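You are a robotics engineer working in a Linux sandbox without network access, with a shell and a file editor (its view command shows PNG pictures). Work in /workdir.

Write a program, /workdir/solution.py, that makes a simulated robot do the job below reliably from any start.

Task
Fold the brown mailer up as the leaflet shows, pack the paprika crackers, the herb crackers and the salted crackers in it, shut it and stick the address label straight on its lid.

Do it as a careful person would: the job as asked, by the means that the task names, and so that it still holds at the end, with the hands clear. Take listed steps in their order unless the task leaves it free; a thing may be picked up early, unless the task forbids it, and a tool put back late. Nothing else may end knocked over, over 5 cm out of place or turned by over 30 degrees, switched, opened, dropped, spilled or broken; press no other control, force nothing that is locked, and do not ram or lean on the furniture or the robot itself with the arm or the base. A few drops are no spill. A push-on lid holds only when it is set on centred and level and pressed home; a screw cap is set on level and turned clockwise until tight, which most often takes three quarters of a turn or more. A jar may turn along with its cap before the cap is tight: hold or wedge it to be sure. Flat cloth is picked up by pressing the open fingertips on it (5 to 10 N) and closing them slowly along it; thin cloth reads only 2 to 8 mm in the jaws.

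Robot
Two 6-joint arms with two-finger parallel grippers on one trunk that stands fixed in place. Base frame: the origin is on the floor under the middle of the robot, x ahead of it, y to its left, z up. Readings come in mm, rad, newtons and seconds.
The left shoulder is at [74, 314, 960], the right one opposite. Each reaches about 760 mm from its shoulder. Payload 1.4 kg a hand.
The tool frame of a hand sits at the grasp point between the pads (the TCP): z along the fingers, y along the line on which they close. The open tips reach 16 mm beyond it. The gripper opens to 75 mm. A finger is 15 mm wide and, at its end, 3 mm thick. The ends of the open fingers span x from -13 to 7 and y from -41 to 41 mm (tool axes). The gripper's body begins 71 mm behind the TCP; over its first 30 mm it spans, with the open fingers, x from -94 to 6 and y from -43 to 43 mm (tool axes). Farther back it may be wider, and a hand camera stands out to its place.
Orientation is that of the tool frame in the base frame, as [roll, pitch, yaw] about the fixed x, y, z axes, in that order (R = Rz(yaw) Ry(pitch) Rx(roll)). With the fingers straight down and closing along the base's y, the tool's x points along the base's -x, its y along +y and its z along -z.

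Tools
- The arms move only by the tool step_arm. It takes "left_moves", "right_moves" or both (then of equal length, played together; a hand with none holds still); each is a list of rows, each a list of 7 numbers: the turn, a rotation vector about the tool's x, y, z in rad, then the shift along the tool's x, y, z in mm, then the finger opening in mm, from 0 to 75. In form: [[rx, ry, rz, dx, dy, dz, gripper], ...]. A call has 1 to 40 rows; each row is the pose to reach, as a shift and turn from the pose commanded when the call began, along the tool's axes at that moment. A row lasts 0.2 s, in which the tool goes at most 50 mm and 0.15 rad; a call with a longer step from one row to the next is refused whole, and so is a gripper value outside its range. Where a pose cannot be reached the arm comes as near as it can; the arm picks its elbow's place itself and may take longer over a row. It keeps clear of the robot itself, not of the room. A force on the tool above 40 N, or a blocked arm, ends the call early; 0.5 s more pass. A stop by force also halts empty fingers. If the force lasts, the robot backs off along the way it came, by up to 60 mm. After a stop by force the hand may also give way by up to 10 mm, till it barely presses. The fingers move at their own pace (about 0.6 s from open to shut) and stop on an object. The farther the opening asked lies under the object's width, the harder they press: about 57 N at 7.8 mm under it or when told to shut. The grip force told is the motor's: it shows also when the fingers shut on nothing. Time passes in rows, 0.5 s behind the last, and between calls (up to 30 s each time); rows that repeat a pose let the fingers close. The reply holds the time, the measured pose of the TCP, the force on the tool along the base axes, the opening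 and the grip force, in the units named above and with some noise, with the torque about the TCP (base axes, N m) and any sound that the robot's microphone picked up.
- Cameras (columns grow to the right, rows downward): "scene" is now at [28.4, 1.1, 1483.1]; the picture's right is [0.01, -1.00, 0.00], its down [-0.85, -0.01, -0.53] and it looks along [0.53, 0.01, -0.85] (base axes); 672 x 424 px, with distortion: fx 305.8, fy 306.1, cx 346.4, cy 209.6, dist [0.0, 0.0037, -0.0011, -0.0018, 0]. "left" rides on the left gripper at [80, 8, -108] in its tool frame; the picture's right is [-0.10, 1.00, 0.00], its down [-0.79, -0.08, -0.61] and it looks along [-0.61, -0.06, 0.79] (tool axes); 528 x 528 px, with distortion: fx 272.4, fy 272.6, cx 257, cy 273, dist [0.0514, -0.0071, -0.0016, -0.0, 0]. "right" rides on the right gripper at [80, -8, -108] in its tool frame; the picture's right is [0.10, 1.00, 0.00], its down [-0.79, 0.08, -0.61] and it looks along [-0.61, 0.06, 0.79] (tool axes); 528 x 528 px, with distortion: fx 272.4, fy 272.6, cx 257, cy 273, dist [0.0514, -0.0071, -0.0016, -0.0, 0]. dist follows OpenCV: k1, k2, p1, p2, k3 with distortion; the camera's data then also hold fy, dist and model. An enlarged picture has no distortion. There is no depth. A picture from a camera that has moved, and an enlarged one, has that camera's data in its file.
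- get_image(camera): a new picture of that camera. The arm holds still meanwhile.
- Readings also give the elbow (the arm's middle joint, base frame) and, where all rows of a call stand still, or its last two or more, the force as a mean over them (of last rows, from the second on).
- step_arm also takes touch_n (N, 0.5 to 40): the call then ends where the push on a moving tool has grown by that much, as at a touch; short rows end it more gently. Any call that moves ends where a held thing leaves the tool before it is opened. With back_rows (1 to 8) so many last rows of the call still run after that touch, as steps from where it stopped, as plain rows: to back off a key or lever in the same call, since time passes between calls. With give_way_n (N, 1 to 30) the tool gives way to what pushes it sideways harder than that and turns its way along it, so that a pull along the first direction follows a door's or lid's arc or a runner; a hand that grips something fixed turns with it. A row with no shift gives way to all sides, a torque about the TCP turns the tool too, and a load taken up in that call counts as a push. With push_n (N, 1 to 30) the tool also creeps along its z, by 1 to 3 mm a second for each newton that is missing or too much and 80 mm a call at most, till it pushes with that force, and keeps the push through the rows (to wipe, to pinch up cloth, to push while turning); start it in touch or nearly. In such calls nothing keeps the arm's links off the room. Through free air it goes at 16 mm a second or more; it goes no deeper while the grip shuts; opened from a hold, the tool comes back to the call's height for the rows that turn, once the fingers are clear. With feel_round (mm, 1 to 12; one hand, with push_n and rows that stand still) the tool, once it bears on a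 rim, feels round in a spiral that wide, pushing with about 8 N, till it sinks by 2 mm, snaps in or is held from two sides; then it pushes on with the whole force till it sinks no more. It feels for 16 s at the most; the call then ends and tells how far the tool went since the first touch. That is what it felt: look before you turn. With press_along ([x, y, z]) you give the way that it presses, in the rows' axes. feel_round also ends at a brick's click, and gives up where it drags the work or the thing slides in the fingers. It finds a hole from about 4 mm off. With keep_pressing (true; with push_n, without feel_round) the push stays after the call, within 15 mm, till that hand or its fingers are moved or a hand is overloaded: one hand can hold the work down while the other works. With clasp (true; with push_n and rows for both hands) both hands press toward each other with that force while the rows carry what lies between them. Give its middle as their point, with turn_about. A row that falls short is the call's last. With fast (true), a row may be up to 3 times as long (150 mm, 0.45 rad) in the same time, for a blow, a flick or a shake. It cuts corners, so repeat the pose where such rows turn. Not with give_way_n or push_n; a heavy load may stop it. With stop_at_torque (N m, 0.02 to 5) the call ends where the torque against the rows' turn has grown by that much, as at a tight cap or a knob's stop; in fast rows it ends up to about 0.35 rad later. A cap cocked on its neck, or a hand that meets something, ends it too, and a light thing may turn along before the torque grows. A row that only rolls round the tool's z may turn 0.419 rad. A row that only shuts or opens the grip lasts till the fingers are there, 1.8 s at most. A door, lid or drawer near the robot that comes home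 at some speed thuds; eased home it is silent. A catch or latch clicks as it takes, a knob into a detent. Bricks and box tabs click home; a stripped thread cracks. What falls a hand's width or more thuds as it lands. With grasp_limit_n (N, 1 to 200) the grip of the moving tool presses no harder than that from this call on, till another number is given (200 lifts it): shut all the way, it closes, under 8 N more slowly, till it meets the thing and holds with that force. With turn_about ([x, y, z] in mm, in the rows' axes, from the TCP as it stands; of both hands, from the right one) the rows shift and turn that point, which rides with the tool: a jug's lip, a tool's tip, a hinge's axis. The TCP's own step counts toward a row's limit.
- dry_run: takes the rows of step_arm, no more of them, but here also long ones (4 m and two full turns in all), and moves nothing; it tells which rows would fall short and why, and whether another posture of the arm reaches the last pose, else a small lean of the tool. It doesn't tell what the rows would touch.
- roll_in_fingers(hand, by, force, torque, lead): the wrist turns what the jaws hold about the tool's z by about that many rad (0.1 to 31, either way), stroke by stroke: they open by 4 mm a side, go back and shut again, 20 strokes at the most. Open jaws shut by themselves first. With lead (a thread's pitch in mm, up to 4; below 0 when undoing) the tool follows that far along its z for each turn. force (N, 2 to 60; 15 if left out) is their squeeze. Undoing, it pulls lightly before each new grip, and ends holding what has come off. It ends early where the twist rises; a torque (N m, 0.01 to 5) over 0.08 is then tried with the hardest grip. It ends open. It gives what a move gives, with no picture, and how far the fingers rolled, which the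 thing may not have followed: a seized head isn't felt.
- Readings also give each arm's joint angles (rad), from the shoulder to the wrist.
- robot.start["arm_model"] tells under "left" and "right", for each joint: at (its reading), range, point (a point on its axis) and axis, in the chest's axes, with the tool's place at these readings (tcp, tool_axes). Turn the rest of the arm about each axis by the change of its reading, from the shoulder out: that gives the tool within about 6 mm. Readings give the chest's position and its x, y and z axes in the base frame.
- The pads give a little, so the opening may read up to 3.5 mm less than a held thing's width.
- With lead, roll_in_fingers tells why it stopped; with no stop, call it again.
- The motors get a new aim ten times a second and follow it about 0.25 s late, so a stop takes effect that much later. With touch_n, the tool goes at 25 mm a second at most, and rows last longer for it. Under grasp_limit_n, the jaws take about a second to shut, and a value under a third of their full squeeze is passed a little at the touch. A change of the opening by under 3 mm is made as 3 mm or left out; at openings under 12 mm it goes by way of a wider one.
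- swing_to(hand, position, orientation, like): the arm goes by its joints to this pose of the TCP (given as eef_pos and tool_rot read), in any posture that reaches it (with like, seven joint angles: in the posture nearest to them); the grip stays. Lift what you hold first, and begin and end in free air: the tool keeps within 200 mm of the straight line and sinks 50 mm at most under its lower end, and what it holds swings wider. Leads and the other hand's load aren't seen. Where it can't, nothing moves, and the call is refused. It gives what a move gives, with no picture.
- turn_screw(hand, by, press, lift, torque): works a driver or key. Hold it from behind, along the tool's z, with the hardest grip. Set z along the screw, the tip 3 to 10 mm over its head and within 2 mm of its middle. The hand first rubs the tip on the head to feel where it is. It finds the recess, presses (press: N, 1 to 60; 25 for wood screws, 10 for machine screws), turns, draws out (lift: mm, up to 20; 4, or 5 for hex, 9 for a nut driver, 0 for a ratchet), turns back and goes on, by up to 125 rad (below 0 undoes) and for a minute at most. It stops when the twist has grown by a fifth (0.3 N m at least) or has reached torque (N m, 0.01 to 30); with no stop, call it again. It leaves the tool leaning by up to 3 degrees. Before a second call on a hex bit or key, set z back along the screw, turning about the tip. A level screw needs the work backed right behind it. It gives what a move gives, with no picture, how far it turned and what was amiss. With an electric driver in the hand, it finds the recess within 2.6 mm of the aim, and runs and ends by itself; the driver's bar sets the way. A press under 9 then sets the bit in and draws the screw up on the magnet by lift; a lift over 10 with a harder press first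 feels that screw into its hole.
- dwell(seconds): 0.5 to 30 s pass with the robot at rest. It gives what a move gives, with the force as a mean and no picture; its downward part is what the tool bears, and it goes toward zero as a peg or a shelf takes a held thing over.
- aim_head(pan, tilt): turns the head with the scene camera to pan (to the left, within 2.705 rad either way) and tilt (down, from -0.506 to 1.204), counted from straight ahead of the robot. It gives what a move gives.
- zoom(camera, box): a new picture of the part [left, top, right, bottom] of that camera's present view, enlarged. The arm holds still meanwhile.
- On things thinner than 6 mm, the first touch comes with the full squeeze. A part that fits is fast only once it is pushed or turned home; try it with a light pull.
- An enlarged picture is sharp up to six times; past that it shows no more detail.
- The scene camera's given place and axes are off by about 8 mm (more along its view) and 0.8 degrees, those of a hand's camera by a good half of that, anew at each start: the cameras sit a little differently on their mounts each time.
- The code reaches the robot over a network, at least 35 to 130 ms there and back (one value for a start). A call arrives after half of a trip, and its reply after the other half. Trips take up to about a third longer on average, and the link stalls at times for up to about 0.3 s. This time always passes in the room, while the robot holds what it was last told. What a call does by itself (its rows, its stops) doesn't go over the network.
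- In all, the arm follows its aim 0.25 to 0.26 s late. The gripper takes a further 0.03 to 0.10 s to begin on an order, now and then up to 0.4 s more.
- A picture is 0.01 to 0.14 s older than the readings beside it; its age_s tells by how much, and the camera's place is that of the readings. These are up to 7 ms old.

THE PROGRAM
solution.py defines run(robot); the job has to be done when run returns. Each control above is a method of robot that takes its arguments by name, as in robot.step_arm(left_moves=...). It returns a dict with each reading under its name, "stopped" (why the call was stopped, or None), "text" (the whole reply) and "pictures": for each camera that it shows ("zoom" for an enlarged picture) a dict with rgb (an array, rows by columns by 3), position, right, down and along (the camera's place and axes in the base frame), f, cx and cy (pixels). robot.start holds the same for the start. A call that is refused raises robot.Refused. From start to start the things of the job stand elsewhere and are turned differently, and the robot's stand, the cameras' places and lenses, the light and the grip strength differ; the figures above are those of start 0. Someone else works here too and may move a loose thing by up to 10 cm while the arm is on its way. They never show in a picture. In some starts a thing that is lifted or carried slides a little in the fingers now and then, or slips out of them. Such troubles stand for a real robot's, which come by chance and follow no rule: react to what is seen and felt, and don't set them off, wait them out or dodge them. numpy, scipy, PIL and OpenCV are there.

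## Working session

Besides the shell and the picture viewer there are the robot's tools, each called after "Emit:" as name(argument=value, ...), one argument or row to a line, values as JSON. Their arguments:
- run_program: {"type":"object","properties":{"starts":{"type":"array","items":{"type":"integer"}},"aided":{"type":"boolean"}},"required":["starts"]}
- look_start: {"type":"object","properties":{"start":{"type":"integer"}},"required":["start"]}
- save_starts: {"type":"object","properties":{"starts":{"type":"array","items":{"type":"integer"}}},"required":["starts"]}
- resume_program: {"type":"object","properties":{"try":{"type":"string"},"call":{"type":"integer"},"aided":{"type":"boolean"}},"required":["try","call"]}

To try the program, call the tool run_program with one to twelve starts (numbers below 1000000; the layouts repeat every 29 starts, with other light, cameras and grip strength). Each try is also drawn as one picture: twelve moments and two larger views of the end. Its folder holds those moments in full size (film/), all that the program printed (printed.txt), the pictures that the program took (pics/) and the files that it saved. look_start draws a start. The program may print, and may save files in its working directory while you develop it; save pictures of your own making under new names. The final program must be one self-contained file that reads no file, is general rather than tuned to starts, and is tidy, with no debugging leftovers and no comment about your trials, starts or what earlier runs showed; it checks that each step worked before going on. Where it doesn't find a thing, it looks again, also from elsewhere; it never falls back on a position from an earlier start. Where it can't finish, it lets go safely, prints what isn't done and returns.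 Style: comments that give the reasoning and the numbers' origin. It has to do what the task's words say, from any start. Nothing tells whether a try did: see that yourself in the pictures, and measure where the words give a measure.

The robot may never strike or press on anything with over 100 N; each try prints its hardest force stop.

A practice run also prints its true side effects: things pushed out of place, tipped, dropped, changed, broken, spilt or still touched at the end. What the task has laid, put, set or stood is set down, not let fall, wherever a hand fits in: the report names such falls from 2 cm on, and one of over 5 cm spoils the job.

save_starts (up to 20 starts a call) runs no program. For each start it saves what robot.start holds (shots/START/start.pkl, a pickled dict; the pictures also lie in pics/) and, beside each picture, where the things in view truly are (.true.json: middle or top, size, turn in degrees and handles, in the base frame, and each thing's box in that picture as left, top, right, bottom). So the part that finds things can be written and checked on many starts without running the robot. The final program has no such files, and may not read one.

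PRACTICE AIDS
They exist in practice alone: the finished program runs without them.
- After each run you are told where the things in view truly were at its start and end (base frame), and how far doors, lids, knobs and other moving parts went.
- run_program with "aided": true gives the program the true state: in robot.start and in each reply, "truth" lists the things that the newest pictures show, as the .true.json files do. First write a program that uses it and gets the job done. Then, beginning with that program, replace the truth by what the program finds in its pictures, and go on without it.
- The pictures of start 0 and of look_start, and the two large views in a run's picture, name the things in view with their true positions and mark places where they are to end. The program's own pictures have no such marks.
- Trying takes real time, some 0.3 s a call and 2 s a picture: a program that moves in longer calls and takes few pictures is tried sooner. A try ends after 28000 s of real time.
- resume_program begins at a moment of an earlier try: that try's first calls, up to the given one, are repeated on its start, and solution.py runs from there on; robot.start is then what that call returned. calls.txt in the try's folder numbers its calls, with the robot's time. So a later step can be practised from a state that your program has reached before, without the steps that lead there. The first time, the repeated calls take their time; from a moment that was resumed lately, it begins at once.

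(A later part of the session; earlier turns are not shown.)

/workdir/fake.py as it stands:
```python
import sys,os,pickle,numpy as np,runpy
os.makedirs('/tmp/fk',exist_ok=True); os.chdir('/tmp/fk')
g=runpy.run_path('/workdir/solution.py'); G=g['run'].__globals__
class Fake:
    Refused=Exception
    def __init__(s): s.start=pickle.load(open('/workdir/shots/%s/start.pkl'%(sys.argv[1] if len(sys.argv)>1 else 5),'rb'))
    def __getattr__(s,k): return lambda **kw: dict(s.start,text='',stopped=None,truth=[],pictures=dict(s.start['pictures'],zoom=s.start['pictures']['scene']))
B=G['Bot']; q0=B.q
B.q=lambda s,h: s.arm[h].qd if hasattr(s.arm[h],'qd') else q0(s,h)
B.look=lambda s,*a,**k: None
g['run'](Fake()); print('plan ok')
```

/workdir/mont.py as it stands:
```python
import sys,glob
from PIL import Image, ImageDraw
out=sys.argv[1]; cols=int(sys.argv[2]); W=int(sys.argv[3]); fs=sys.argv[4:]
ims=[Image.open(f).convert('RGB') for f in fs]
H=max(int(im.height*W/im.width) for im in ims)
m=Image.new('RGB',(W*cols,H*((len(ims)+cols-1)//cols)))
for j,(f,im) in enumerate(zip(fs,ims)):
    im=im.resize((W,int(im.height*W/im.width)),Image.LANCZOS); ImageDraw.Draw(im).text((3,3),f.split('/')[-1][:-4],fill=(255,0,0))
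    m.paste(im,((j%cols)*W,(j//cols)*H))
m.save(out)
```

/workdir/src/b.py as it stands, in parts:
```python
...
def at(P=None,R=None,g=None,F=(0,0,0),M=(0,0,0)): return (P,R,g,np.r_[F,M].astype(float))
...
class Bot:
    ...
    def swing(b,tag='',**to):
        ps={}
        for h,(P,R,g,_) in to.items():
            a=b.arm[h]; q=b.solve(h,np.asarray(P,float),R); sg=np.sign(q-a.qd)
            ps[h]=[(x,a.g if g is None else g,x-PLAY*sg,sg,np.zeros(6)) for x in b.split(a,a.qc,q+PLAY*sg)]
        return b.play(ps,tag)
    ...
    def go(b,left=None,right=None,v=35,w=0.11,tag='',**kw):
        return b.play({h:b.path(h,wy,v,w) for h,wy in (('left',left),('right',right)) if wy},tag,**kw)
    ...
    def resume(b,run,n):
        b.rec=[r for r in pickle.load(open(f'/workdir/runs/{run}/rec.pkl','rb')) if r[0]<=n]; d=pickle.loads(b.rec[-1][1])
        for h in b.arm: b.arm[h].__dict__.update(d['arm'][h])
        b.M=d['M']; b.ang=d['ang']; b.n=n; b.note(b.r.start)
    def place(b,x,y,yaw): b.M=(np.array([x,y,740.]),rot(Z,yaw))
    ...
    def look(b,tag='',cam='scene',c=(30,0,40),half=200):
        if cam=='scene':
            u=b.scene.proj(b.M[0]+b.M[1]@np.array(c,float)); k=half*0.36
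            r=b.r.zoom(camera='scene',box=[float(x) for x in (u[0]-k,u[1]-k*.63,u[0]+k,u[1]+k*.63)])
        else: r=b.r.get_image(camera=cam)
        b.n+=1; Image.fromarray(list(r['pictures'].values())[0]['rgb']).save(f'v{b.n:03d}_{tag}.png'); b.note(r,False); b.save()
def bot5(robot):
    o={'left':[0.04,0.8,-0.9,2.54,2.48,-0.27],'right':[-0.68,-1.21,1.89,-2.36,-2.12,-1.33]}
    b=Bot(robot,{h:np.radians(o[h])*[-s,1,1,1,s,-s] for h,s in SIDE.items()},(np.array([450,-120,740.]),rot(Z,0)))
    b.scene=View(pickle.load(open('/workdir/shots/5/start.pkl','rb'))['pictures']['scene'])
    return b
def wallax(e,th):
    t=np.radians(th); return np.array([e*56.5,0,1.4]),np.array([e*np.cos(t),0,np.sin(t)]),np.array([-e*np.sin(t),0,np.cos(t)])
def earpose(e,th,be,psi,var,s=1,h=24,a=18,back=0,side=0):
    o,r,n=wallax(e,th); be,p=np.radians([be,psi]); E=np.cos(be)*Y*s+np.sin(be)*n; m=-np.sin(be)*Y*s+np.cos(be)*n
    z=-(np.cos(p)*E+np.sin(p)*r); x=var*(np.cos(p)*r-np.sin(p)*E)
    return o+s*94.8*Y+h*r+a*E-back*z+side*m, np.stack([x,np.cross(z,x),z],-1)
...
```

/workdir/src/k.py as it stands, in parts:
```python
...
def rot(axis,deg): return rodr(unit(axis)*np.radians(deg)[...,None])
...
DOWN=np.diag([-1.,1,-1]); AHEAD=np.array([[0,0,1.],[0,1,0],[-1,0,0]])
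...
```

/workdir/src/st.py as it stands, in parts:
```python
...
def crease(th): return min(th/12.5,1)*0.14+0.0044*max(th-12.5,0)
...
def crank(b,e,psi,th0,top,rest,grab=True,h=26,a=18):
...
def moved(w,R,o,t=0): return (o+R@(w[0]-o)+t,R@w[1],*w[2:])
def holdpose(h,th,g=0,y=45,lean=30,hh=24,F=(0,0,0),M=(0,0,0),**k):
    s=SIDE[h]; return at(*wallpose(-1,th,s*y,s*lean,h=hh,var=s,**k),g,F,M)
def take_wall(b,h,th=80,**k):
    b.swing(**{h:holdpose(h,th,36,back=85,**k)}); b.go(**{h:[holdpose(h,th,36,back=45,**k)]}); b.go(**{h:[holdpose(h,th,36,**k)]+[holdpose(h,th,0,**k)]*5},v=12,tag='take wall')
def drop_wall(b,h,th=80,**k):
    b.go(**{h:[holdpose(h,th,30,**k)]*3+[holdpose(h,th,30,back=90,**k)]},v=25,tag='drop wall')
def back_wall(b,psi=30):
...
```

```bash
cd /workdir && cat src/b.py src/st.py src/e8.py; cat mk.sh sh.sh
```

```text
import pickle
from PIL import Image
LOG=open('log.txt','w')
def log(*a): print(*a,file=LOG,flush=True)
PLAY=np.radians([0.16,0.7,0.43,0.24,0.33,0.27]); KP=np.array([80,80,80,10,10,10.])
def at(P=None,R=None,g=None,F=(0,0,0),M=(0,0,0)): return (P,R,g,np.r_[F,M].astype(float))
class Arm:
    def __init__(a,name,off): a.name=name; a.s=SIDE[name]; a.off=np.array(off); a.g=75
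    def sync(a,q): a.qc=q.copy(); a.qd=q.copy(); a.sg=np.zeros(6); a.W=np.zeros(6)
class Bot:
    """waypoints are at(tip, R, grip, force, moment) in the mailer frame (origin on the table)"""
    def __init__(b,robot,off,M):
        b.r=robot; b.last=robot.start; b.M=M; b.n=0; b.rec=[]; b.edge=285; b.truth=[]
        b.arm={h:Arm(h,off[h]) for h in off}
        for h,a in b.arm.items(): a.sync(b.q(h)); a.g=b.last[h+'_grip_width']
    def q(b,h):
        R=Rotation.from_euler('xyz',b.last[h+'_tool_rot']).as_matrix(); return ik(SIDE[h],b.last[h+'_eef_pos']+16*R[:,2],R)[0]
    def true(b,h,q):
        P,R,_,_=fk(SIDE[h],q+b.arm[h].off); C,Rm=b.M; return Rm.T@(P-C),Rm.T@R
    def pose(b,h): return b.true(h,b.q(h))
    def aim(b,h): return b.true(h,b.arm[h].qd)
    def solve(b,h,P,R):
        C,Rm=b.M; q,sl=ik(SIDE[h],C+Rm@P,Rm@R)
        if sl<0.01: raise RuntimeError(f'unreachable {h} {P} {np.degrees(q)}')
        return q-b.arm[h].off
    def path(b,h,way,v,w):
        a=b.arm[h]; P,R=b.aim(h); out=[]; g,q,sg,W,qc=a.g,a.qd,a.sg,a.W,a.qc
        for P1,R1,g1,W1 in way:
            P1=P if P1 is None else np.asarray(P1,float); R1=R if R1 is None else R1; g=g if g1 is None else g1
            rv=logr(R.T@R1); n=max(1,int(np.ceil(max(np.linalg.norm(P1-P)/v,np.linalg.norm(rv)/w,np.linalg.norm((W1-W)[:3])/5))))
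            for k in range(1,n+1):
                q1=b.solve(h,P+(P1-P)*k/n,R@rodr(rv*k/n)); sg=np.clip(sg+(q1-q)/np.radians(0.08),-1,1); q=q1; Wk=W+(W1-W)*k/n
                p,r,pts,axs=fk(a.s,q); tau=np.cross(axs,p-pts)@(b.M[1]@Wk[:3])/1000+axs@(b.M[1]@Wk[3:])
                c=q+PLAY*sg+tau/KP; out+=[(x,g,q,sg,Wk) for x in b.split(a,qc,c)]; qc=c
            P,R,W=P1,R1,W1
        return out
    def split(b,a,q0,q1):
        for m in range(1,80):
            qs=np.linspace(q0,q1,m+1); P,R,_,_=fk(a.s,qs); P=P-16*R[...,2]
            if np.linalg.norm(np.diff(P,axis=0),axis=1).max()<48 and np.linalg.norm(logr(np.swapaxes(R[:-1],1,2)@R[1:]),axis=1).max()<.145 and np.abs(q1-q0).max()/m<.25: return list(qs[1:])
    def swing(b,tag='',**to):
        ps={}
        for h,(P,R,g,_) in to.items():
            a=b.arm[h]; q=b.solve(h,np.asarray(P,float),R); sg=np.sign(q-a.qd)
            ps[h]=[(x,a.g if g is None else g,x-PLAY*sg,sg,np.zeros(6)) for x in b.split(a,a.qc,q+PLAY*sg)]
        return b.play(ps,tag)
    def resync(b,h):
        a=b.arm[h]; P,R,_,_=fk(a.s,a.qd)
        b.last=b.r.swing_to(hand=h,position=(P-16*R[:,2]).tolist(),orientation=Rotation.from_matrix(R).as_euler('xyz').tolist(),like=to_robot(a.s,a.qd).tolist()); b.n+=1; a.sync(a.qd); b.save()
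    def go(b,left=None,right=None,v=35,w=0.11,tag='',**kw):
        return b.play({h:b.path(h,wy,v,w) for h,wy in (('left',left),('right',right)) if wy},tag,**kw)
    def check(b,ps,n):
        B={h:body(a.s,np.array([p[2] for p in ps[h]] if h in ps else [a.qd]*n)+a.off,a.g) for h,a in b.arm.items()}; o=[]
        (C1,r1),(C2,r2)=B.values(); d=(np.linalg.norm(C1[:,:,None]-C2[:,None],axis=-1)-r1[:,None]-r2).min((1,2))
        if d.min()<12: o.append('ARMS %.0f@%d/%d'%(d.min(),d.argmin(),n))
        for h in ps:
            C,r=B[h]; d=boxgap(C,r,[0,0,500],[162,400,360]).min(1)
            if d.min()<5: o.append('BODY %.0f@%d/%d'%(d.min(),d.argmin(),n))
            far=np.minimum(np.linalg.norm(C-C[:,:1],axis=-1),np.linalg.norm(C-C[:,len(FINGER),None],axis=-1))>30; d=np.where(far,boxgap(C,r,[b.edge+400,0,700],[400,900,43]),99).min(1)
            if d.min()<2: o.append('TABLE %.0f@%d/%d'%(d.min(),d.argmin(),n))
        return o
    def play(b,ps,tag='',**kw):
        n=max(len(p) for p in ps.values())
        for h in ps: ps[h]+=[ps[h][-1]]*(n-len(ps[h]))
        warn=b.check(ps,n)
        for i in range(0,n,40):
            args={}
            for h,p in ps.items():
                a=b.arm[h]; P,R,_,_=fk(a.s,np.array([a.qc]+[x[0] for x in p[i:i+40]])); P=P-16*R[...,2]
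                args[h+'_moves']=np.c_[logr(R[0].T@R[1:]),(P[1:]-P[0])@R[0],[x[1] for x in p[i:i+40]]].tolist()
            b.last=b.r.step_arm(**args,**kw); b.n+=1
            for h,p in ps.items(): a=b.arm[h]; a.qc,a.g,a.qd,a.sg,a.W=p[i:i+40][-1]
            short=[h for h in ps if any(k.startswith(h+' hand out of reach') for k in b.last)]
            if b.last['stopped'] or short:
                for h in (b.arm if b.last['stopped'] else short): b.arm[h].sync(b.q(h))
                break
        b.save()
        extra=[l[:150] for l in b.last['text'].split('\n') if l and not l.startswith(('left_','right_','time','chest','head','stops so','left joints','right joints','truth'))]
        for h in ps:
            P,R=b.pose(h); q,r=b.true(h,ps[h][-1][2])
            if tag or extra or warn: log(b.n,f"{tag} t={b.last['time']:.0f} {h[0]} err",P-q,np.degrees(logr(R@r.T)),'F',np.round(b.M[1].T@b.last[h+'_ft_force']).astype(int),'M',np.round(100*b.M[1].T@b.last[h+'_moment']).astype(int),'g',b.last[h+'_grip_width'],*extra,*warn)
        b.note(b.last,tag)
        return b.last
    def note(b,r,show=True):
        b.truth=r.get('truth') or b.truth; o=[]; b.ang=getattr(b,'ang',{})
        for t in r.get('truth',[]):
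            if 'now' in t: k=''.join(w[0] for w in t['name'].split()[2:]); b.ang[k]=t['now']; o.append(k+'=%.0f'%t['now'])
            elif t['name']=='brown mailer': o.append(' box '+str(np.round(b.M[1].T@(np.array(t['centre'])-b.M[0])).astype(int))+' yaw %.0f tilt %.0f'%(t['yaw']+90,t['tilt']))
        if show and o: log('      ',*sorted(x for x in o if not x.endswith(('=0','=-0'))))
    def save(b):
        b.rec.append((b.n,pickle.dumps(dict(arm={h:a.__dict__ for h,a in b.arm.items()},M=b.M,ang=getattr(b,'ang',{})))))
        pickle.dump(b.rec,open('rec.pkl','wb'))
    def resume(b,run,n):
        b.rec=[r for r in pickle.load(open(f'/workdir/runs/{run}/rec.pkl','rb')) if r[0]<=n]; d=pickle.loads(b.rec[-1][1])
        for h in b.arm: b.arm[h].__dict__.update(d['arm'][h])
        b.M=d['M']; b.ang=d['ang']; b.n=n; b.note(b.r.start)
    def place(b,x,y,yaw): b.M=(np.array([x,y,740.]),rot(Z,yaw))
    def rebase(b):
        t=[t for t in b.truth if t['name']=='brown mailer']
        if t: b.place(*t[0]['centre'][:2],t[0]['yaw']+90); log(b.n,'rebase',b.M[0],t[0]['yaw']+90)
        b.save()
    def look(b,tag='',cam='scene',c=(30,0,40),half=200):
        if cam=='scene':
            u=b.scene.proj(b.M[0]+b.M[1]@np.array(c,float)); k=half*0.36
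            r=b.r.zoom(camera='scene',box=[float(x) for x in (u[0]-k,u[1]-k*.63,u[0]+k,u[1]+k*.63)])
        else: r=b.r.get_image(camera=cam)
        b.n+=1; Image.fromarray(list(r['pictures'].values())[0]['rgb']).save(f'v{b.n:03d}_{tag}.png'); b.note(r,False); b.save()
def bot5(robot):
    o={'left':[0.04,0.8,-0.9,2.54,2.48,-0.27],'right':[-0.68,-1.21,1.89,-2.36,-2.12,-1.33]}
    b=Bot(robot,{h:np.radians(o[h])*[-s,1,1,1,s,-s] for h,s in SIDE.items()},(np.array([450,-120,740.]),rot(Z,0)))
    b.scene=View(pickle.load(open('/workdir/shots/5/start.pkl','rb'))['pictures']['scene'])
    return b
def wallax(e,th):
    t=np.radians(th); return np.array([e*56.5,0,1.4]),np.array([e*np.cos(t),0,np.sin(t)]),np.array([-e*np.sin(t),0,np.cos(t)])
def earpose(e,th,be,psi,var,s=1,h=24,a=18,back=0,side=0):
    o,r,n=wallax(e,th); be,p=np.radians([be,psi]); E=np.cos(be)*Y*s+np.sin(be)*n; m=-np.sin(be)*Y*s+np.cos(be)*n
    z=-(np.cos(p)*E+np.sin(p)*r); x=var*(np.cos(p)*r-np.sin(p)*E)
    return o+s*94.8*Y+h*r+a*E-back*z+side*m, np.stack([x,np.cross(z,x),z],-1)
def wallpose(e,th,y,lean,h=28,back=0,side=0,var=1):
    o,r,n=wallax(e,th); p=np.radians(lean); z=-(np.cos(p)*r+np.sin(p)*Y)
    return o+y*Y+h*r-back*z+side*n, frame(z,var*n)
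def both(f): return {h:f(s) for h,s in SIDE.items()}
def push_out(b,to):
    R=rot(Y,-12)@DOWN; P=lambda s,x,z: np.array([x,s*188,z])
    b.swing(**both(lambda s:at(P(s,70,60),R,0)))
    b.go(**both(lambda s:[at(P(s,70,10))]))
    b.go(**both(lambda s:[at(P(s,70,1),F=[0,0,-2]),at(P(s,60,1),F=[-1.5,0,-2])]),v=5,tag='touch')
    b.place(*to)
    b.go(**both(lambda s:[at(P(s,60,1),R,F=[-1.5,0,-2])]*2),v=12,tag='push')
    b.go(**both(lambda s:[at(P(s,68,15)),at(P(s,75,80))]))
def crease(th): return min(th/12.5,1)*0.14+0.0044*max(th-12.5,0)
def lift_front(b,yR=-38,t=17):
    RL=rot(X,-35)@rot(Z,-90)@DOWN; H=np.array([14,60,3.])
    R=rot(Y,-t)@rot(X,28)@rot(Z,90)@DOWN; m=R[:,1]*np.sign(R[0,1]); dn=rot(Y,-t)@-Z
    def B(th,g,gap=0,f=0.,load=1):
        o,r,n=wallax(-1,th); F=load*n*crease(th)/.057-f*r
        return at(o+57.5*r-1.4*n+yR*Y+dn*17+m*(g/2-gap),R,g,F)
    b.swing(left=at(H+Z*70,RL,60),right=at(B(0,75,10)[0]+Z*70,R,75))
    b.go(left=[at(H+Z*12)],right=[B(0,75,10,0,0)])
    b.go(left=[at(H,F=[0,0,-8]),at(H,F=[0,0,-14])],v=6,tag='hold')
    b.go(right=[B(0,75,0,0,0),B(0,75,0,4.5,0)],v=4,tag='press')
    for th in (6,15,30,45): b.go(right=[B(th,75,0,4.5-th/20)],v=4,tag='lift%d'%th)
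    b.go(right=[B(45+(75-g)*.3,g,0,2) for g in range(70,10,-6)],v=6,tag='narrow')
    P=B(73,3)[0]; M=[0,crease(73),0]
    b.go(right=[at(P,R,0,[0,0,-3],M)]*5,tag='shut')
    b.go(left=[at(H),at(H+[0,40,80])],v=15,tag='let go')
    o,r,n=wallax(-1,73)
    return lambda th,z=0,g=0,load=1: at(o+rot(Y,th-73)@(P-o)+Z*z,rot(Y,th-73)@R,g,[0,0,-load*crease(th)/.113],[0,load*crease(th),0])
def crank_plan(b,e,psi,ths,var=-1,h=26,a=18):
    BE=np.arange(-40,61,5.); L=np.array([0,8,16,24.]); cost=[]
    for th in ths:
        PR=[earpose(e,th,be,psi,var,h=h,a=a) for be in BE]; P=np.array([p for p,_ in PR])[:,None]+L[:,None]*Z; R=np.array([r for _,r in PR])[:,None]
        P=P@b.M[1].T+b.M[0]; q,sl=ik(1,P,b.M[1]@R); C,r=body(1,q,3)
        low=np.where(np.linalg.norm(C-P[...,None,:],axis=-1)>35,C[...,2]-r-743,99).min(-1); bd=boxgap(C,r,[0,0,500],[162,400,360]).min(-1)
        cost.append(np.abs(BE)[:,None]+L*(1 if th<125 else 10)+30*np.maximum(0,8-np.minimum(low,bd))+3000*np.maximum(0,.1-sl))
    S=np.array([(x,y) for x in BE for y in L]); T=((S[:,None]-S)**2).sum(-1)*.1; tot=cost[0].ravel(); back=[]
    for c in cost[1:]: t=tot[:,None]+T; back.append(t.argmin(0)); tot=t.min(0)+c.ravel()
    i=[tot.argmin()]
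    for k in back[::-1]: i.append(k[i[-1]])
    log('plan',tot.min(),S[i[::-1]].T)
    return S[i[::-1]]
def crank(b,e,psi,th0,top,rest,grab=True,h=26,a=18):
    ths=np.r_[np.arange(th0,top-5,10.),top]; S=crank_plan(b,e,psi,ths,h=h,a=a)
    def w(th,g=0,load=1,z=0,**k):
        be,lift=[np.interp(th,ths,S[:,i]) for i in (0,1)]; P,R=earpose(e,th,be,psi,-1,h=h,a=a,**k); m=load*crease(th)
        return at(P+Z*(lift+z),R,g,[0,0,-m/.113*(lift<4)*.7],[0,-e*m,0])
    if grab:
        b.swing(left=w(th0,26,0,40,back=70)); b.go(left=[w(th0,26,0,back=55)]); b.go(left=[w(th0,26,0)],v=12,tag='fork'); b.look('fork',cam='left')
        b.go(left=[w(th0,0,0)]*5,tag='shut'); b.look('shut')
    for part in np.array_split(ths[1:],4): b.go(left=[w(t) for t in part],tag='crank%d'%part[-1])
    b.look('top')
    b.go(left=[w(t,load=(t-rest)/(top-rest)) for t in np.linspace(top,rest,8)[1:]],tag='back')
    b.go(left=[w(rest,26,0)]*3+[w(rest,26,0,back=55),w(rest,26,0,40,back=70)],tag='off')
def ori(az,tilt,spin): return rot(Z,az)@rot(Y,tilt)@rot(Z,spin-az)@DOWN
def moved(w,R,o,t=0): return (o+R@(w[0]-o)+t,R@w[1],*w[2:])
def holdpose(h,th,g=0,y=45,lean=30,hh=24,F=(0,0,0),M=(0,0,0),**k):
    s=SIDE[h]; return at(*wallpose(-1,th,s*y,s*lean,h=hh,var=s,**k),g,F,M)
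def take_wall(b,h,th=80,**k):
    b.swing(**{h:holdpose(h,th,36,back=85,**k)}); b.go(**{h:[holdpose(h,th,36,back=45,**k)]}); b.go(**{h:[holdpose(h,th,36,**k)]+[holdpose(h,th,0,**k)]*5},v=12,tag='take wall')
def drop_wall(b,h,th=80,**k):
    b.go(**{h:[holdpose(h,th,30,**k)]*3+[holdpose(h,th,30,back=90,**k)]},v=25,tag='drop wall')
def back_wall(b,psi=30):
    o=wallax(-1,0)[0]; ep=lambda a,th,g,**k: moved(at(*earpose(1,th,15,psi,-1,h=26,a=18,**k),g),rot(Y,-a),o)
    b.go(right=[holdpose('right',80-6-20)],tag='pitch')
    b.swing(left=moved(ep(20,5,40,back=70),np.eye(3),o,Z*40)); b.go(left=[ep(20,5,40,back=60)]); b.go(left=[ep(20,5,40)],v=12,tag='fork'); b.look('fork',cam='left')
    b.go(left=[ep(20,5,0)]*5,tag='shut')
    b.go(left=[ep(a,45-2*a,0) for a in (15,10,5,0)],right=[holdpose('right',80-a*1.3) for a in (15,10,5,0)],tag='down')
    drop_wall(b,'right'); b.swing(right=at([-100,-330,200],rot(Y,-20)@DOWN))
    b.look('a'); crank(b,1,psi,45,152,80,grab=False)
def run(robot):
    b=bot5(robot); b.edge=280; b.resume('030_start5',40); b.place(439,-119,11)
    take_wall(b,'right'); b.place(425,-120,20); b.go(right=[holdpose('right',80)],v=15,tag='moved')
    back_wall(b)
    b.look('c')
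cat src/k.py src/box.py src/vis0.py src/b.py src/st.py src/$1.py > solution.py
python3 fake.py $2 2>&1 | tail -4 | cut -c1-200; grep -E 'ARMS|BODY|TABLE' /tmp/fk/log.txt | sed 's/err.* g / /' 
d=$(ls -dt runs/* | head -1); echo $d; cat $d/log.txt | cut -c1-260; tail -3 $d/printed.txt; python3 mont.py pics/a.png ${1:-4} ${2:-480} $d/v*.png; date
```

Emit:
resume_program(
  try="030_start5",
  call=40,
  aided=true,
)

```text
start 5: the program ran to its end; ended at 102 s after 22 calls; force stops 0; side effects: none; picture: runs/031_start5/film.png
truly, at the start (base frame, mm): brown mailer middle [450.0, -120.0, 741.0], turned -90.0 degrees; paprika crackers middle [415.0, 313.0, 753.0], turned -174.0 degrees; brown mailer inside top [454.0, -120.0, 743.0], turned -90.0 degrees; herb crackers middle [419.0, 238.0, 753.0], turned 179.0 degrees; salted crackers middle [422.0, 163.0, 753.0], turned -175.0 degrees; address label middle [442.0, -450.0, 815.0], turned -90.0 degrees; brown mailer right front ear middle [366.0, -240.0, 741.0], turned to -0.0 degrees (shut 90.0, open 0.0); brown mailer front wall middle [365.0, -120.0, 741.0], turned to 0.0 degrees (shut 90.0, open 0.0); brown mailer right outer wall middle [450.0, -248.0, 741.0], turned to -0.0 degrees (shut 90.0, open 0.0); brown mailer right wall top middle [450.0, -280.0, 741.0], turned to 0.0 degrees (shut 90.0, open 0.0); brown mailer right inner wall middle [450.0, -312.0, 741.0], turned to 0.0 degrees (shut 90.0, open 0.0); brown mailer left front ear middle [366.0, 0.0, 741.0], turned to -0.0 degrees (shut 90.0, open 0.0); brown mailer right back ear middle [534.0, -240.0, 741.0], turned to 0.0 degrees (shut 90.0, open 0.0); brown mailer back wall middle [536.0, -120.0, 741.0], turned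 to -0.0 degrees (shut 90.0, open 0.0); brown mailer left outer wall middle [450.0, 8.0, 741.0], turned to -0.0 degrees (shut 90.0, open 0.0); brown mailer left wall top middle [450.0, 40.0, 741.0], turned to 0.0 degrees (shut 90.0, open 0.0)
truly, at the end (base frame, mm): brown mailer middle [422.0, -122.0, 747.0], turned -70.0 degrees; paprika crackers middle [415.0, 313.0, 753.0], turned -175.0 degrees; brown mailer inside top [426.0, -120.0, 748.0], turned -70.0 degrees; herb crackers middle [419.0, 238.0, 753.0], turned 178.0 degrees; salted crackers middle [452.0, 168.0, 753.0], turned 176.0 degrees; address label middle [442.0, -450.0, 815.0], turned -90.0 degrees; brown mailer left back ear middle [459.0, 20.0, 742.0], turned to 1.2 degrees (shut 90.0, open 0.0); brown mailer left inner wall middle [355.0, 58.0, 747.0], turned to 0.0 degrees (shut 90.0, open 0.0); brown mailer left wall top middle [366.0, 28.0, 747.0], turned to -0.0 degrees (shut 90.0, open 0.0); brown mailer left outer wall middle [378.0, -2.0, 747.0], turned to 0.0 degrees (shut 90.0, open 0.0); brown mailer left front ear middle [323.0, -31.0, 779.0], turned to -1.3 degrees (shut 90.0, open 0.0); brown mailer left lid wing middle [544.0, 39.0, 742.0], turned to 1.3 degrees (shut 90.0, open 0.0); label feeder middle [485.0, -450.0, 777.0], turned -90.0 degrees; order tray middle [419.0, 238.0, 746.0], turned -178.0 degrees; brown mailer back wall middle [502.0, -92.0, 742.0], turned to 5.0 degrees (shut 90.0, open 0.0); brown mailer front wall middle [364.0, -143.0, 780.0], turned to 75.0 degrees (shut 90.0, open 0.0)
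truly, parts that move: brown mailer right front ear turns from 90 (shut) to 0 (open) degrees: -0 at the start, -5.1 to 0.1 on the way, -5.1 at the end; brown mailer front wall turns from 90 (shut) to 0 (open) degrees: 0 at the start, 0 to 144.8 on the way, 75 at the end; brown mailer right outer wall turns from 90 (shut) to 0 (open) degrees: -0 at the start, -0 to 0.6 on the way, 0.2 at the end; brown mailer right wall top turns from 90 (shut) to 0 (open) degrees: 0 at the start, 0 to 0 on the way, -0 at the end; brown mailer right inner wall turns from 90 (shut) to 0 (open) degrees: 0 at the start, 0 to 0.1 on the way, 0 at the end; brown mailer left front ear turns from 90 (shut) to 0 (open) degrees: -0 at the start, -16.1 to 1 on the way, -1.3 at the end; brown mailer right back ear turns from 90 (shut) to 0 (open) degrees: 0 at the start, 0 to 1.2 on the way, 1.2 at the end; brown mailer back wall turns from 90 (shut) to 0 (open) degrees: -0 at the start, -0 to 21.1 on the way, 5 at the end
```

```bash
cd /workdir && bash sh.sh 3 500
```

```text
runs/031_start5
        box [2 0 6] yaw 11 tilt 4 bw=4 fw=80 lbe=1 lfe=-1 llw=1 low=1
43 take wall t=71 r err [-4.4  0.1 -3.8] [-0.2  1.2  0.1] F [ 0 -1  0] M [ 6  3 -5] g 2.1
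        box [-5  0  5] yaw 11 tilt 3 bw=4 fw=77 lfe=-1 low=1 rfe=-5
44 moved t=72 r err [-2.3  0.8 -1.7] [0.1 0.5 0.1] F [-1  0  0] M [ 4  1 -7] g 2.1
        box [-3  2  6] yaw 20 tilt 5 fw=75 lbe=1 lfe=-1 low=1 rfe=-5
45 pitch t=74 r err [-5.  -0.  -4.6] [-0.1  1.8 -0.2] F [ 1  0 -1] M [-1  5 -4] g 2.1
        box [-10   1   4] yaw 20 tilt 2 fw=54 lbe=1 lfe=-1 low=1 rfe=-5
48 fork t=78 l err [-3.3 -0.1  0.6] [-0.2  0.2 -0.2] F [0 0 0] M [-1  1 -3] g 40.0
        box [-11   1   3] yaw 20 tilt 1 bw=5 fw=54 lbe=1 llw=1 low=1 rfe=-5
50 shut t=81 l err [-1.6 -1.4  1.5] [-0.4  0.2  0. ] F [0 0 1] M [-1 -5  2] g 0.0
        box [-11   1   3] yaw 20 tilt 1 bw=4 fw=54 lbe=1 llw=1 low=1 rfe=-5
51 down t=83 l err [ 0.4 -1.1  1.7] [-0.3 -0.1  0.1] F [ 0 -1 -1] M [1 2 3] g 0.0
51 down t=83 r err [-2.   0.2 -0.8] [-0.   0.7 -0.1] F [-2  1  0] M [ 0 -2 -1] g 2.1
        box [-3  0  7] yaw 20 tilt 5 bw=5 fw=75 lbe=1 llw=1 low=1 rfe=-5
52 drop wall t=85 r err [-0.7 -0.3  0.8] [-0.4  0.2  0.3] F [ 0  0 -1] M [-2  1 -4] g 30.2
        box [-3  0  7] yaw 20 tilt 5 bw=5 fw=75 lbe=1 lfe=-1 llw=1 low=1 rfe=-5
plan 103.28301585870922 [[  5.   5.   5.   5.   0.   0.  -5.  -5.  -5.  -5. -10. -10.]
 [  0.   0.   0.   0.   8.   8.   0.   0.   0.   0.   0.   0.]]
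55 crank75 t=91 l err [ 1.7 -2.   6.1] [0.9 0.1 1.3] F [-1  0  8] M [116  13  39] g 0.0
        box [-3  0  7] yaw 20 tilt 5 bw=5 fw=75 lbe=1 lfe=-1 llw=1 low=1
56 crank105 t=92 l err [ 6.9  3.8 -3.2] [ 1.7 -2.9  0.1] F [-1  0  4] M [61 -5 15] g 0.0
        box [-3  0  7] yaw 20 tilt 5 bw=5 fw=75 lbe=1 lfe=-1 llw=1 low=1
57 crank135 t=94 l err [  0.4  12.2 -15.3] [ 4.5 -1.1  0.3] F [-1  0  2] M [-1  1  2] g 0.0
        box [-3  0  2] yaw 20 tilt 0 bw=5 fw=75 lbe=1 lfe=-1 llw=1
58 crank152 t=96 l err [  2.   10.7 -12.8] [ 4.7 -1.6  0.4] F [0 0 2] M [-4 -2  1] g 0.0
        box [-3  0  2] yaw 20 tilt 0 bw=5 fw=75 lbe=1 lfe=-1 llw=1
60 back t=99 l err [ 1.3 -2.8  3.4] [-0.5 -0.6  0.1] F [-1  1  1] M [ 2 -6  1] g 0.0
        box [-4 -1  7] yaw 20 tilt 5 bw=5 fw=75 lbe=1 lfe=-1 llw=1
61 off t=102 l err [-0.1 -2.9  2.5] [-0.4 -0.2 -0.1] F [-1  0 -1] M [-4 -1  3] g 26.0
        box [-4 -1  7] yaw 20 tilt 5 bw=5 fw=75 lbe=1 lfe=-1 llw=1
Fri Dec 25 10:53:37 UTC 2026
```

View /workdir/pics/a.png

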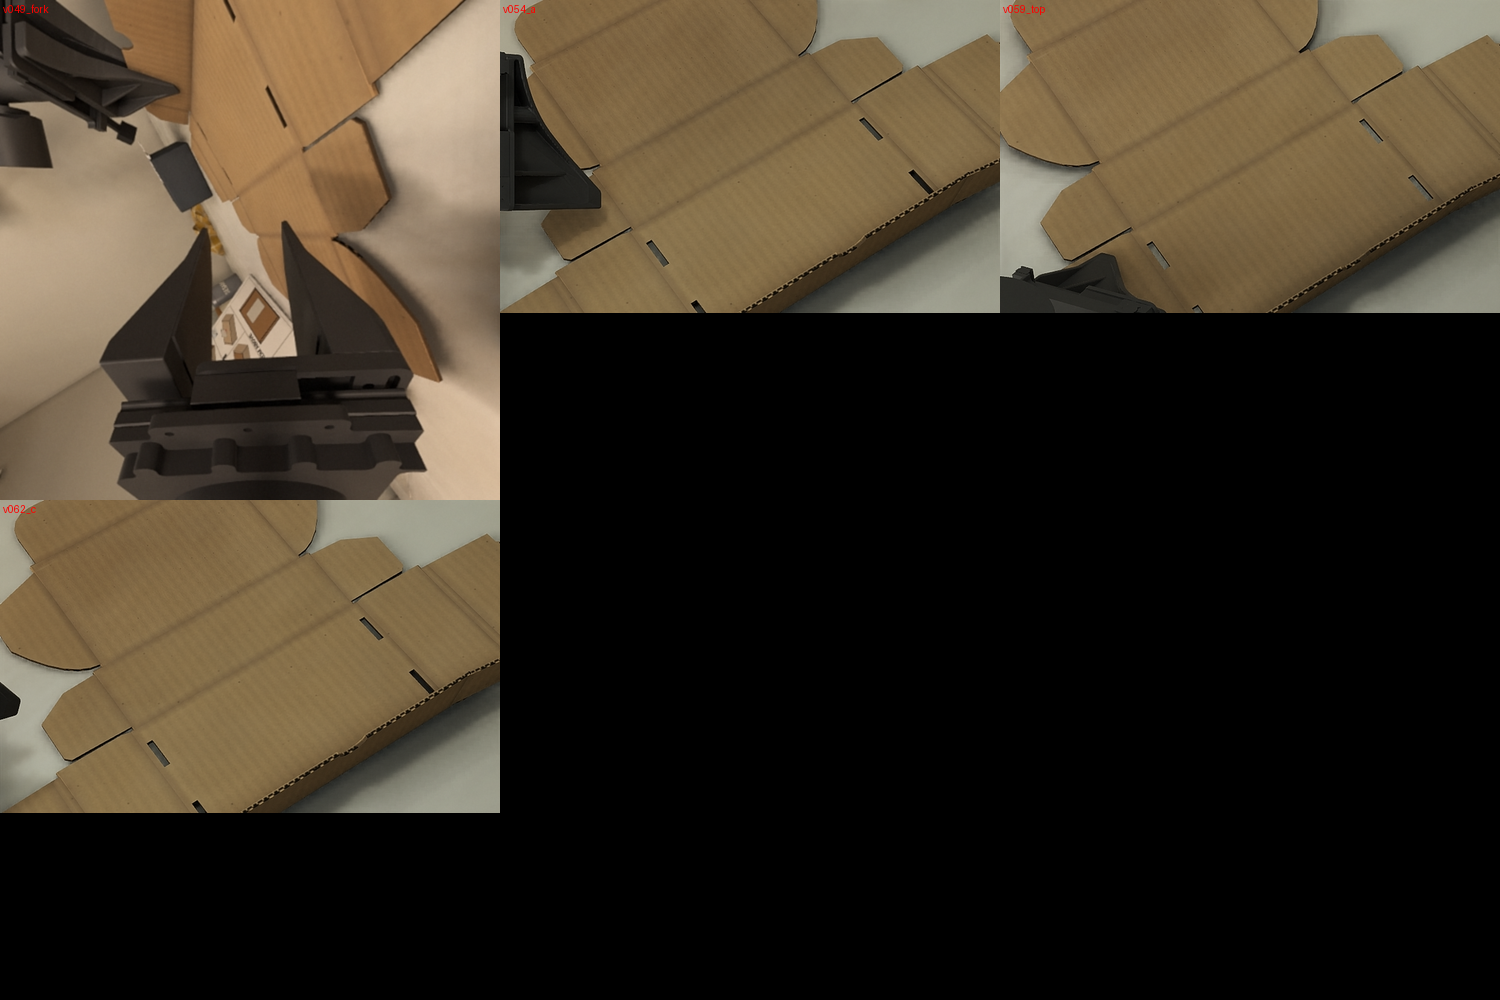

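```bash
cd /workdir && cat > src/e9.py <<'E'
def run(robot):
    b=bot5(robot); b.edge=280; b.resume('031_start5',62); b.place(421,-122,20)
    b.swing(left=at([-50,300,200],DOWN,0))
    take_wall(b,'right',hh=30)
    H=lambda th,g=0,z=0: moved(holdpose('right',th,g,hh=30),np.eye(3),0*Z,Z*z)
    for th in (90,100,115,100,90,80,70,60,45,30): b.go(right=[H(th)]*2,tag='th%d'%th)
    for g in (20,45,70): b.go(right=[H(30,g)]*5,tag='open%d'%g)
    b.look('a')
    b.go(right=[H(45,70),H(70,70),H(70,70)],tag='follow'); b.look('b')
    b.go(right=[H(70,0)]*5+[H(90)]*2,tag='90'); b.go(right=[H(90,50)]*5,tag='open')
    b.go(right=[H(80,0)]*5+[H(80,0,100)]*2,tag='lifted'); b.look('c')
    for th in (60,40,20): b.go(right=[H(th,0,100)]*2,tag='air%d'%th)
    b.look('d')
E
bash mk.sh e9
```

```text
  File "/workdir/solution.py", line 146, in solve
    if sl<0.01: raise RuntimeError(f'unreachable {h} {P} {np.degrees(q)}')
                ^^^^^^^^^^^^^^^^^^^^^^^^^^^^^^^^^^^^^^^^^^^^^^^^^^^^^^^^^^
RuntimeError: unreachable right [-82.5 -45.   16.4] [   1.5   54.8   78.2  -94.9   45.4 -103.1]
```

```bash
cd /workdir && cat > src/e9.py <<'E'
def run(robot):
    b=bot5(robot); b.edge=280; b.resume('031_start5',62); b.place(421,-122,20)
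    b.swing(left=at([-50,300,200],DOWN,0))
    take_wall(b,'right',hh=30)
    H=lambda th,g=0,z=0: moved(holdpose('right',th,g,hh=30),np.eye(3),0*Z,Z*z)
    for th in (90,100,110,100,90,80,70,60,42): b.go(right=[H(th)]*2,tag='th%d'%th)
    for g in (20,45,70): b.go(right=[H(42,g)]*5,tag='open%d'%g)
    b.look('a')
    b.go(right=[H(45,70),H(70,70),H(70,70)],tag='follow'); b.look('b')
    b.go(right=[H(70,0)]*5+[H(90)]*2,tag='90'); b.go(right=[H(90,50)]*5,tag='open')
    b.go(right=[H(80,0)]*5+[H(80,0,100)]*2,tag='lifted'); b.look('c')
    for th in (60,45): b.go(right=[H(th,0,100)]*2,tag='air%d'%th)
    b.look('d')
E
bash mk.sh e9
```

```text
plan ok
```

Emit:
resume_program(
  try="031_start5",
  call=62,
  aided=true,
)

```text
start 5: the program ran to its end; ended at 142 s after 26 calls; force stops 0; side effects: mailer front is still touched; picture: runs/032_start5/film.png
truly, at the start (base frame, mm): brown mailer middle [450.0, -120.0, 741.0], turned -90.0 degrees; paprika crackers middle [415.0, 313.0, 753.0], turned -174.0 degrees; brown mailer inside top [454.0, -120.0, 743.0], turned -90.0 degrees; herb crackers middle [419.0, 238.0, 753.0], turned 179.0 degrees; salted crackers middle [422.0, 163.0, 753.0], turned -175.0 degrees; address label middle [442.0, -450.0, 815.0], turned -90.0 degrees; brown mailer right front ear middle [366.0, -240.0, 741.0], turned to -0.0 degrees (shut 90.0, open 0.0); brown mailer front wall middle [365.0, -120.0, 741.0], turned to 0.0 degrees (shut 90.0, open 0.0); brown mailer right outer wall middle [450.0, -248.0, 741.0], turned to -0.0 degrees (shut 90.0, open 0.0); brown mailer right wall top middle [450.0, -280.0, 741.0], turned to 0.0 degrees (shut 90.0, open 0.0); brown mailer right inner wall middle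 [450.0, -312.0, 741.0], turned to 0.0 degrees (shut 90.0, open 0.0); brown mailer left front ear middle [366.0, 0.0, 741.0], turned to -0.0 degrees (shut 90.0, open 0.0); brown mailer right back ear middle [534.0, -240.0, 741.0], turned to 0.0 degrees (shut 90.0, open 0.0); brown mailer back wall middle [536.0, -120.0, 741.0], turned to -0.0 degrees (shut 90.0, open 0.0); brown mailer left outer wall middle [450.0, 8.0, 741.0], turned to -0.0 degrees (shut 90.0, open 0.0); brown mailer left wall top middle [450.0, 40.0, 741.0], turned to 0.0 degrees (shut 90.0, open 0.0)
truly, at the end (base frame, mm): brown mailer middle [407.0, -126.0, 851.0], turned -69.0 degrees; paprika crackers middle [415.0, 313.0, 753.0], turned -175.0 degrees; brown mailer inside top [411.0, -124.0, 852.0], turned -69.0 degrees; salted crackers middle [452.0, 168.0, 753.0], turned 176.0 degrees; address label middle [442.0, -450.0, 815.0], turned -90.0 degrees; brown mailer front wall middle [335.0, -152.0, 873.0], turned to 44.5 degrees (shut 90.0, open 0.0); brown mailer right front ear middle [377.0, -265.0, 872.0], turned to -4.7 degrees (shut 90.0, open 0.0); brown mailer right outer wall middle [452.0, -245.0, 852.0], turned to 0.2 degrees (shut 90.0, open 0.0); brown mailer right wall top middle [463.0, -275.0, 852.0], turned to -0.0 degrees (shut 90.0, open 0.0); brown mailer left inner wall middle [340.0, 54.0, 850.0], turned to 0.0 degrees (shut 90.0, open 0.0); brown mailer right inner wall middle [474.0, -305.0, 852.0], turned to 0.0 degrees (shut 90.0, open 0.0); brown mailer back wall middle [487.0, -96.0, 851.0], turned to 5.2 degrees (shut 90.0, open 0.0); brown mailer left front ear middle [293.0, -40.0, 871.0], turned to -1.3 degrees (shut 90.0, open 0.0); brown mailer right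 back ear middle [528.0, -208.0, 852.0], turned to 1.1 degrees (shut 90.0, open 0.0); brown mailer left wall top middle [351.0, 24.0, 850.0], turned to -0.0 degrees (shut 90.0, open 0.0); brown mailer left outer wall middle [362.0, -6.0, 850.0], turned to 0.3 degrees (shut 90.0, open 0.0)
truly, parts that move: brown mailer right front ear turns from 90 (shut) to 0 (open) degrees: -0 at the start, -5.1 to -0 on the way, -4.7 at the end; brown mailer front wall turns from 90 (shut) to 0 (open) degrees: 0 at the start, 0 to 104.6 on the way, 44.5 at the end; brown mailer right outer wall turns from 90 (shut) to 0 (open) degrees: -0 at the start, -0 to 0.2 on the way, 0.2 at the end; brown mailer right wall top turns from 90 (shut) to 0 (open) degrees: 0 at the start, 0 to 0 on the way, -0 at the end; brown mailer right inner wall turns from 90 (shut) to 0 (open) degrees: 0 at the start, 0 to 0 on the way, 0 at the end; brown mailer left front ear turns from 90 (shut) to 0 (open) degrees: -0 at the start, -1.3 to -0 on the way, -1.3 at the end; brown mailer right back ear turns from 90 (shut) to 0 (open) degrees: 0 at the start, 0 to 1.2 on the way, 1.1 at the end; brown mailer back wall turns from 90 (shut) to 0 (open) degrees: -0 at the start, -0 to 5.3 on the way, 5.2 at the end
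```

```bash
cd /workdir && bash sh.sh 4 400
```

```text
runs/032_start5
        box [-4 -1  7] yaw 20 tilt 5 bw=5 fw=75 lbe=1 lfe=-1 llw=1
66 take wall t=112 r err [-3.4  0.3 -4. ] [0.2 0.7 0.2] F [0 0 1] M [15  0 -5] g 2.1
        box [-4 -1  6] yaw 20 tilt 4 bw=5 fw=76 lfe=-1 rbe=1 rfe=-5
67 th90 t=113 r err [-2.4 -0.1 -1.3] [0.2 0.7 0.1] F [-1 -1  0] M [-1 -7 -3] g 2.1
        box [-1 -1  7] yaw 20 tilt 5 bw=5 fw=85 lfe=-1 rbe=1 rfe=-5
68 th100 t=114 r err [-3.  -0.2 -0.4] [0.1 0.6 0. ] F [-2 -1  0] M [11 -2 -1] g 2.1
        box [0 0 6] yaw 20 tilt 5 bw=5 fw=95 lfe=-1 rbe=1 rfe=-5
69 th110 t=116 r err [-1.8 -0.2  0.7] [ 0.1  0.3 -0.2] F [-1  0  1] M [ 3 -5 -4] g 2.1
        box [3 0 6] yaw 20 tilt 5 bw=5 fw=105 lbe=1 lfe=-1 rbe=1 rfe=-5
70 th100 t=117 r err [-1.1  1.1 -0.6] [ 0.2 -0.   0.3] F [1 0 0] M [-4 -3 -2] g 2.1
        box [1 4 6] yaw 21 tilt 5 bw=5 fw=94 lfe=-1 rbe=1 rfe=-5
71 th90 t=118 r err [-0.6  0.8 -1.1] [0.  0.1 0.4] F [ 0 -1 -1] M [ 4  0 -4] g 2.1
        box [0 3 7] yaw 21 tilt 5 bw=5 fw=84 lfe=-1 rbe=1 rfe=-5
72 th80 t=119 r err [-2.3  0.6 -1.5] [-0.1  0.5  0.2] F [1 0 0] M [-2  1 -2] g 2.1
        box [-4  3  7] yaw 21 tilt 5 bw=5 fw=75 lfe=-1 rbe=1 rfe=-5
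73 th70 t=120 r err [-3.3 -0.2 -1.2] [-0.2  0.9  0.1] F [ 0  0 -1] M [-2  4  4] g 2.1
        box [-8  2  7] yaw 21 tilt 5 bw=5 fw=66 lfe=-1 rbe=1 rfe=-5
74 th60 t=122 r err [-4.5  0.1 -2.9] [-0.1  1.3  0.1] F [ 1  0 -1] M [3 8 1] g 2.1
        box [-10   2   6] yaw 21 tilt 4 bw=5 fw=57 lfe=-1 rbe=1 rfe=-5
75 th42 t=123 r err [-6.7  0.4 -6.5] [ 0.3  2.3 -0.1] F [ 0 -1  0] M [ 1  9 -3] g 2.1
        box [-15   2   3] yaw 21 tilt 1 bw=5 fw=45 lfe=-1 rbe=1 rfe=-5
76 open20 t=125 r err [-6.2  0.8 -4.5] [0.1 1.6 0. ] F [-1  0  2] M [ 2  6 -6] g 20.2
        box [-15   2   1] yaw 21 tilt 0 bw=4 fw=55 lfe=-1 rbe=1 rfe=-5
77 open45 t=127 r err [-2.2  1.  -0. ] [0.1 0.1 0.2] F [0 0 1] M [ 2 -3 -3] g 45.1
        box [-15   2   5] yaw 21 tilt 4 bw=4 fw=63 lfe=-1 rbe=1 rfe=-5
78 open70 t=129 r err [4.2 1.9 9.6] [-0.  -2.5  1.1] F [-4 -1  7] M [-5 24  2] g 69.7
        box [-15   2   5] yaw 21 tilt 4 bw=4 fw=63 lfe=-1 rbe=1 rfe=-5
80 follow t=131 r err [-0.7 -0.1 -1.4] [-0.   0.7  0.3] F [0 0 1] M [-1 -1  1] g 70.1
        box [-15   2   5] yaw 21 tilt 4 bw=4 fw=63 lfe=-1 rbe=1 rfe=-5
82 90 t=134 r err [-1.7 -0.3 -0.7] [-0.1  0.7 -0.1] F [-2  0  0] M [-6 -1 -1] g 2.1
        box [-2  2  7] yaw 20 tilt 5 bw=5 fw=85 lfe=-1 rbe=1 rfe=-5
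83 open t=136 r err [-1.1  0.1 -0.7] [-0.3  0.7 -0. ] F [-1  0  1] M [ 3 -1  0] g 49.7
        box [-2  2  6] yaw 20 tilt 5 bw=5 fw=80 lfe=-1 rbe=1 rfe=-5
84 lifted t=139 r err [-2.3 -1.3 -0.7] [-0.2  0.7  0.2] F [-1  0 -1] M [-5  9 -2] g 2.1
        box [-10   2  94] yaw 21 tilt 24 bw=5 fw=56 lfe=-1 rbe=1 rfe=-5
86 air60 t=141 r err [-3.7  0.  -2.7] [-0.2  1.3 -0.1] F [ 0  1 -1] M [-3  9  1] g 2.1
        box [-14   3 100] yaw 21 tilt 15 bw=5 fw=46 lfe=-1 rbe=1 rfe=-5
87 air45 t=142 r err [-4.4 -0.9 -3.3] [-0.3  1.3 -0.4] F [1 0 0] M [-5  5 -2] g 2.1
        box [-15   1 111] yaw 21 tilt 2 bw=5 fw=44 lfe=-1 rbe=1 rfe=-5
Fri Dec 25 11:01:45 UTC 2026
```

```bash
cd /workdir && python3 - <<'E'
s=open('src/st.py').read()
i=s.index('def back_wall')
s=s[:i]+'''def back_wall(b,psi=30,roll=14):
    o=wallax(-1,0)[0]; piv=np.array([0,-222,0.])
    up=lambda w,k: moved(w,rot(X,roll*k),piv)
    ep=lambda k,th,g,**kw: up(moved(at(*earpose(1,th,5,psi,-1,h=26,a=18,**kw),g),rot(Y,5*k),o),k)
    b.go(right=[up(holdpose('right',75,hh=30),1)],tag='roll')
    b.swing(left=moved(ep(1,5,40,back=70),np.eye(3),o,Z*40)); b.go(left=[ep(1,5,40,back=60)]); b.go(left=[ep(1,5,40)],v=12,tag='fork'); b.look('fork',cam='left')
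    b.go(left=[ep(1,5,0)]*5,tag='shut')
    b.go(left=[ep(k,45-40*k,0) for k in (.75,.5,.25,0)],right=[up(holdpose('right',80,hh=30),k) for k in (.75,.5,.25,0)],tag='down')
    drop_wall(b,'right',hh=30); b.swing(right=at([-100,-330,200],rot(Y,-20)@DOWN))
    b.look('a'); crank(b,1,psi,45,152,80,grab=False)
'''
s=s.replace("m=load*crease(th)\n        return at(P+Z*(lift+z)","m=load*crease(th)*.3\n        return at(P+Z*(lift+z)")
open('src/st.py','w').write(s)
E
cat > src/e8.py <<'E'
def run(robot):
    b=bot5(robot); b.edge=280; b.resume('030_start5',40); b.place(439,-119,11)
    take_wall(b,'right',hh=30); b.place(425,-120,20); b.go(right=[holdpose('right',80,hh=30)],v=15,tag='moved')
    back_wall(b)
    b.look('c')
E
bash mk.sh e8
```

```text
plan ok
```

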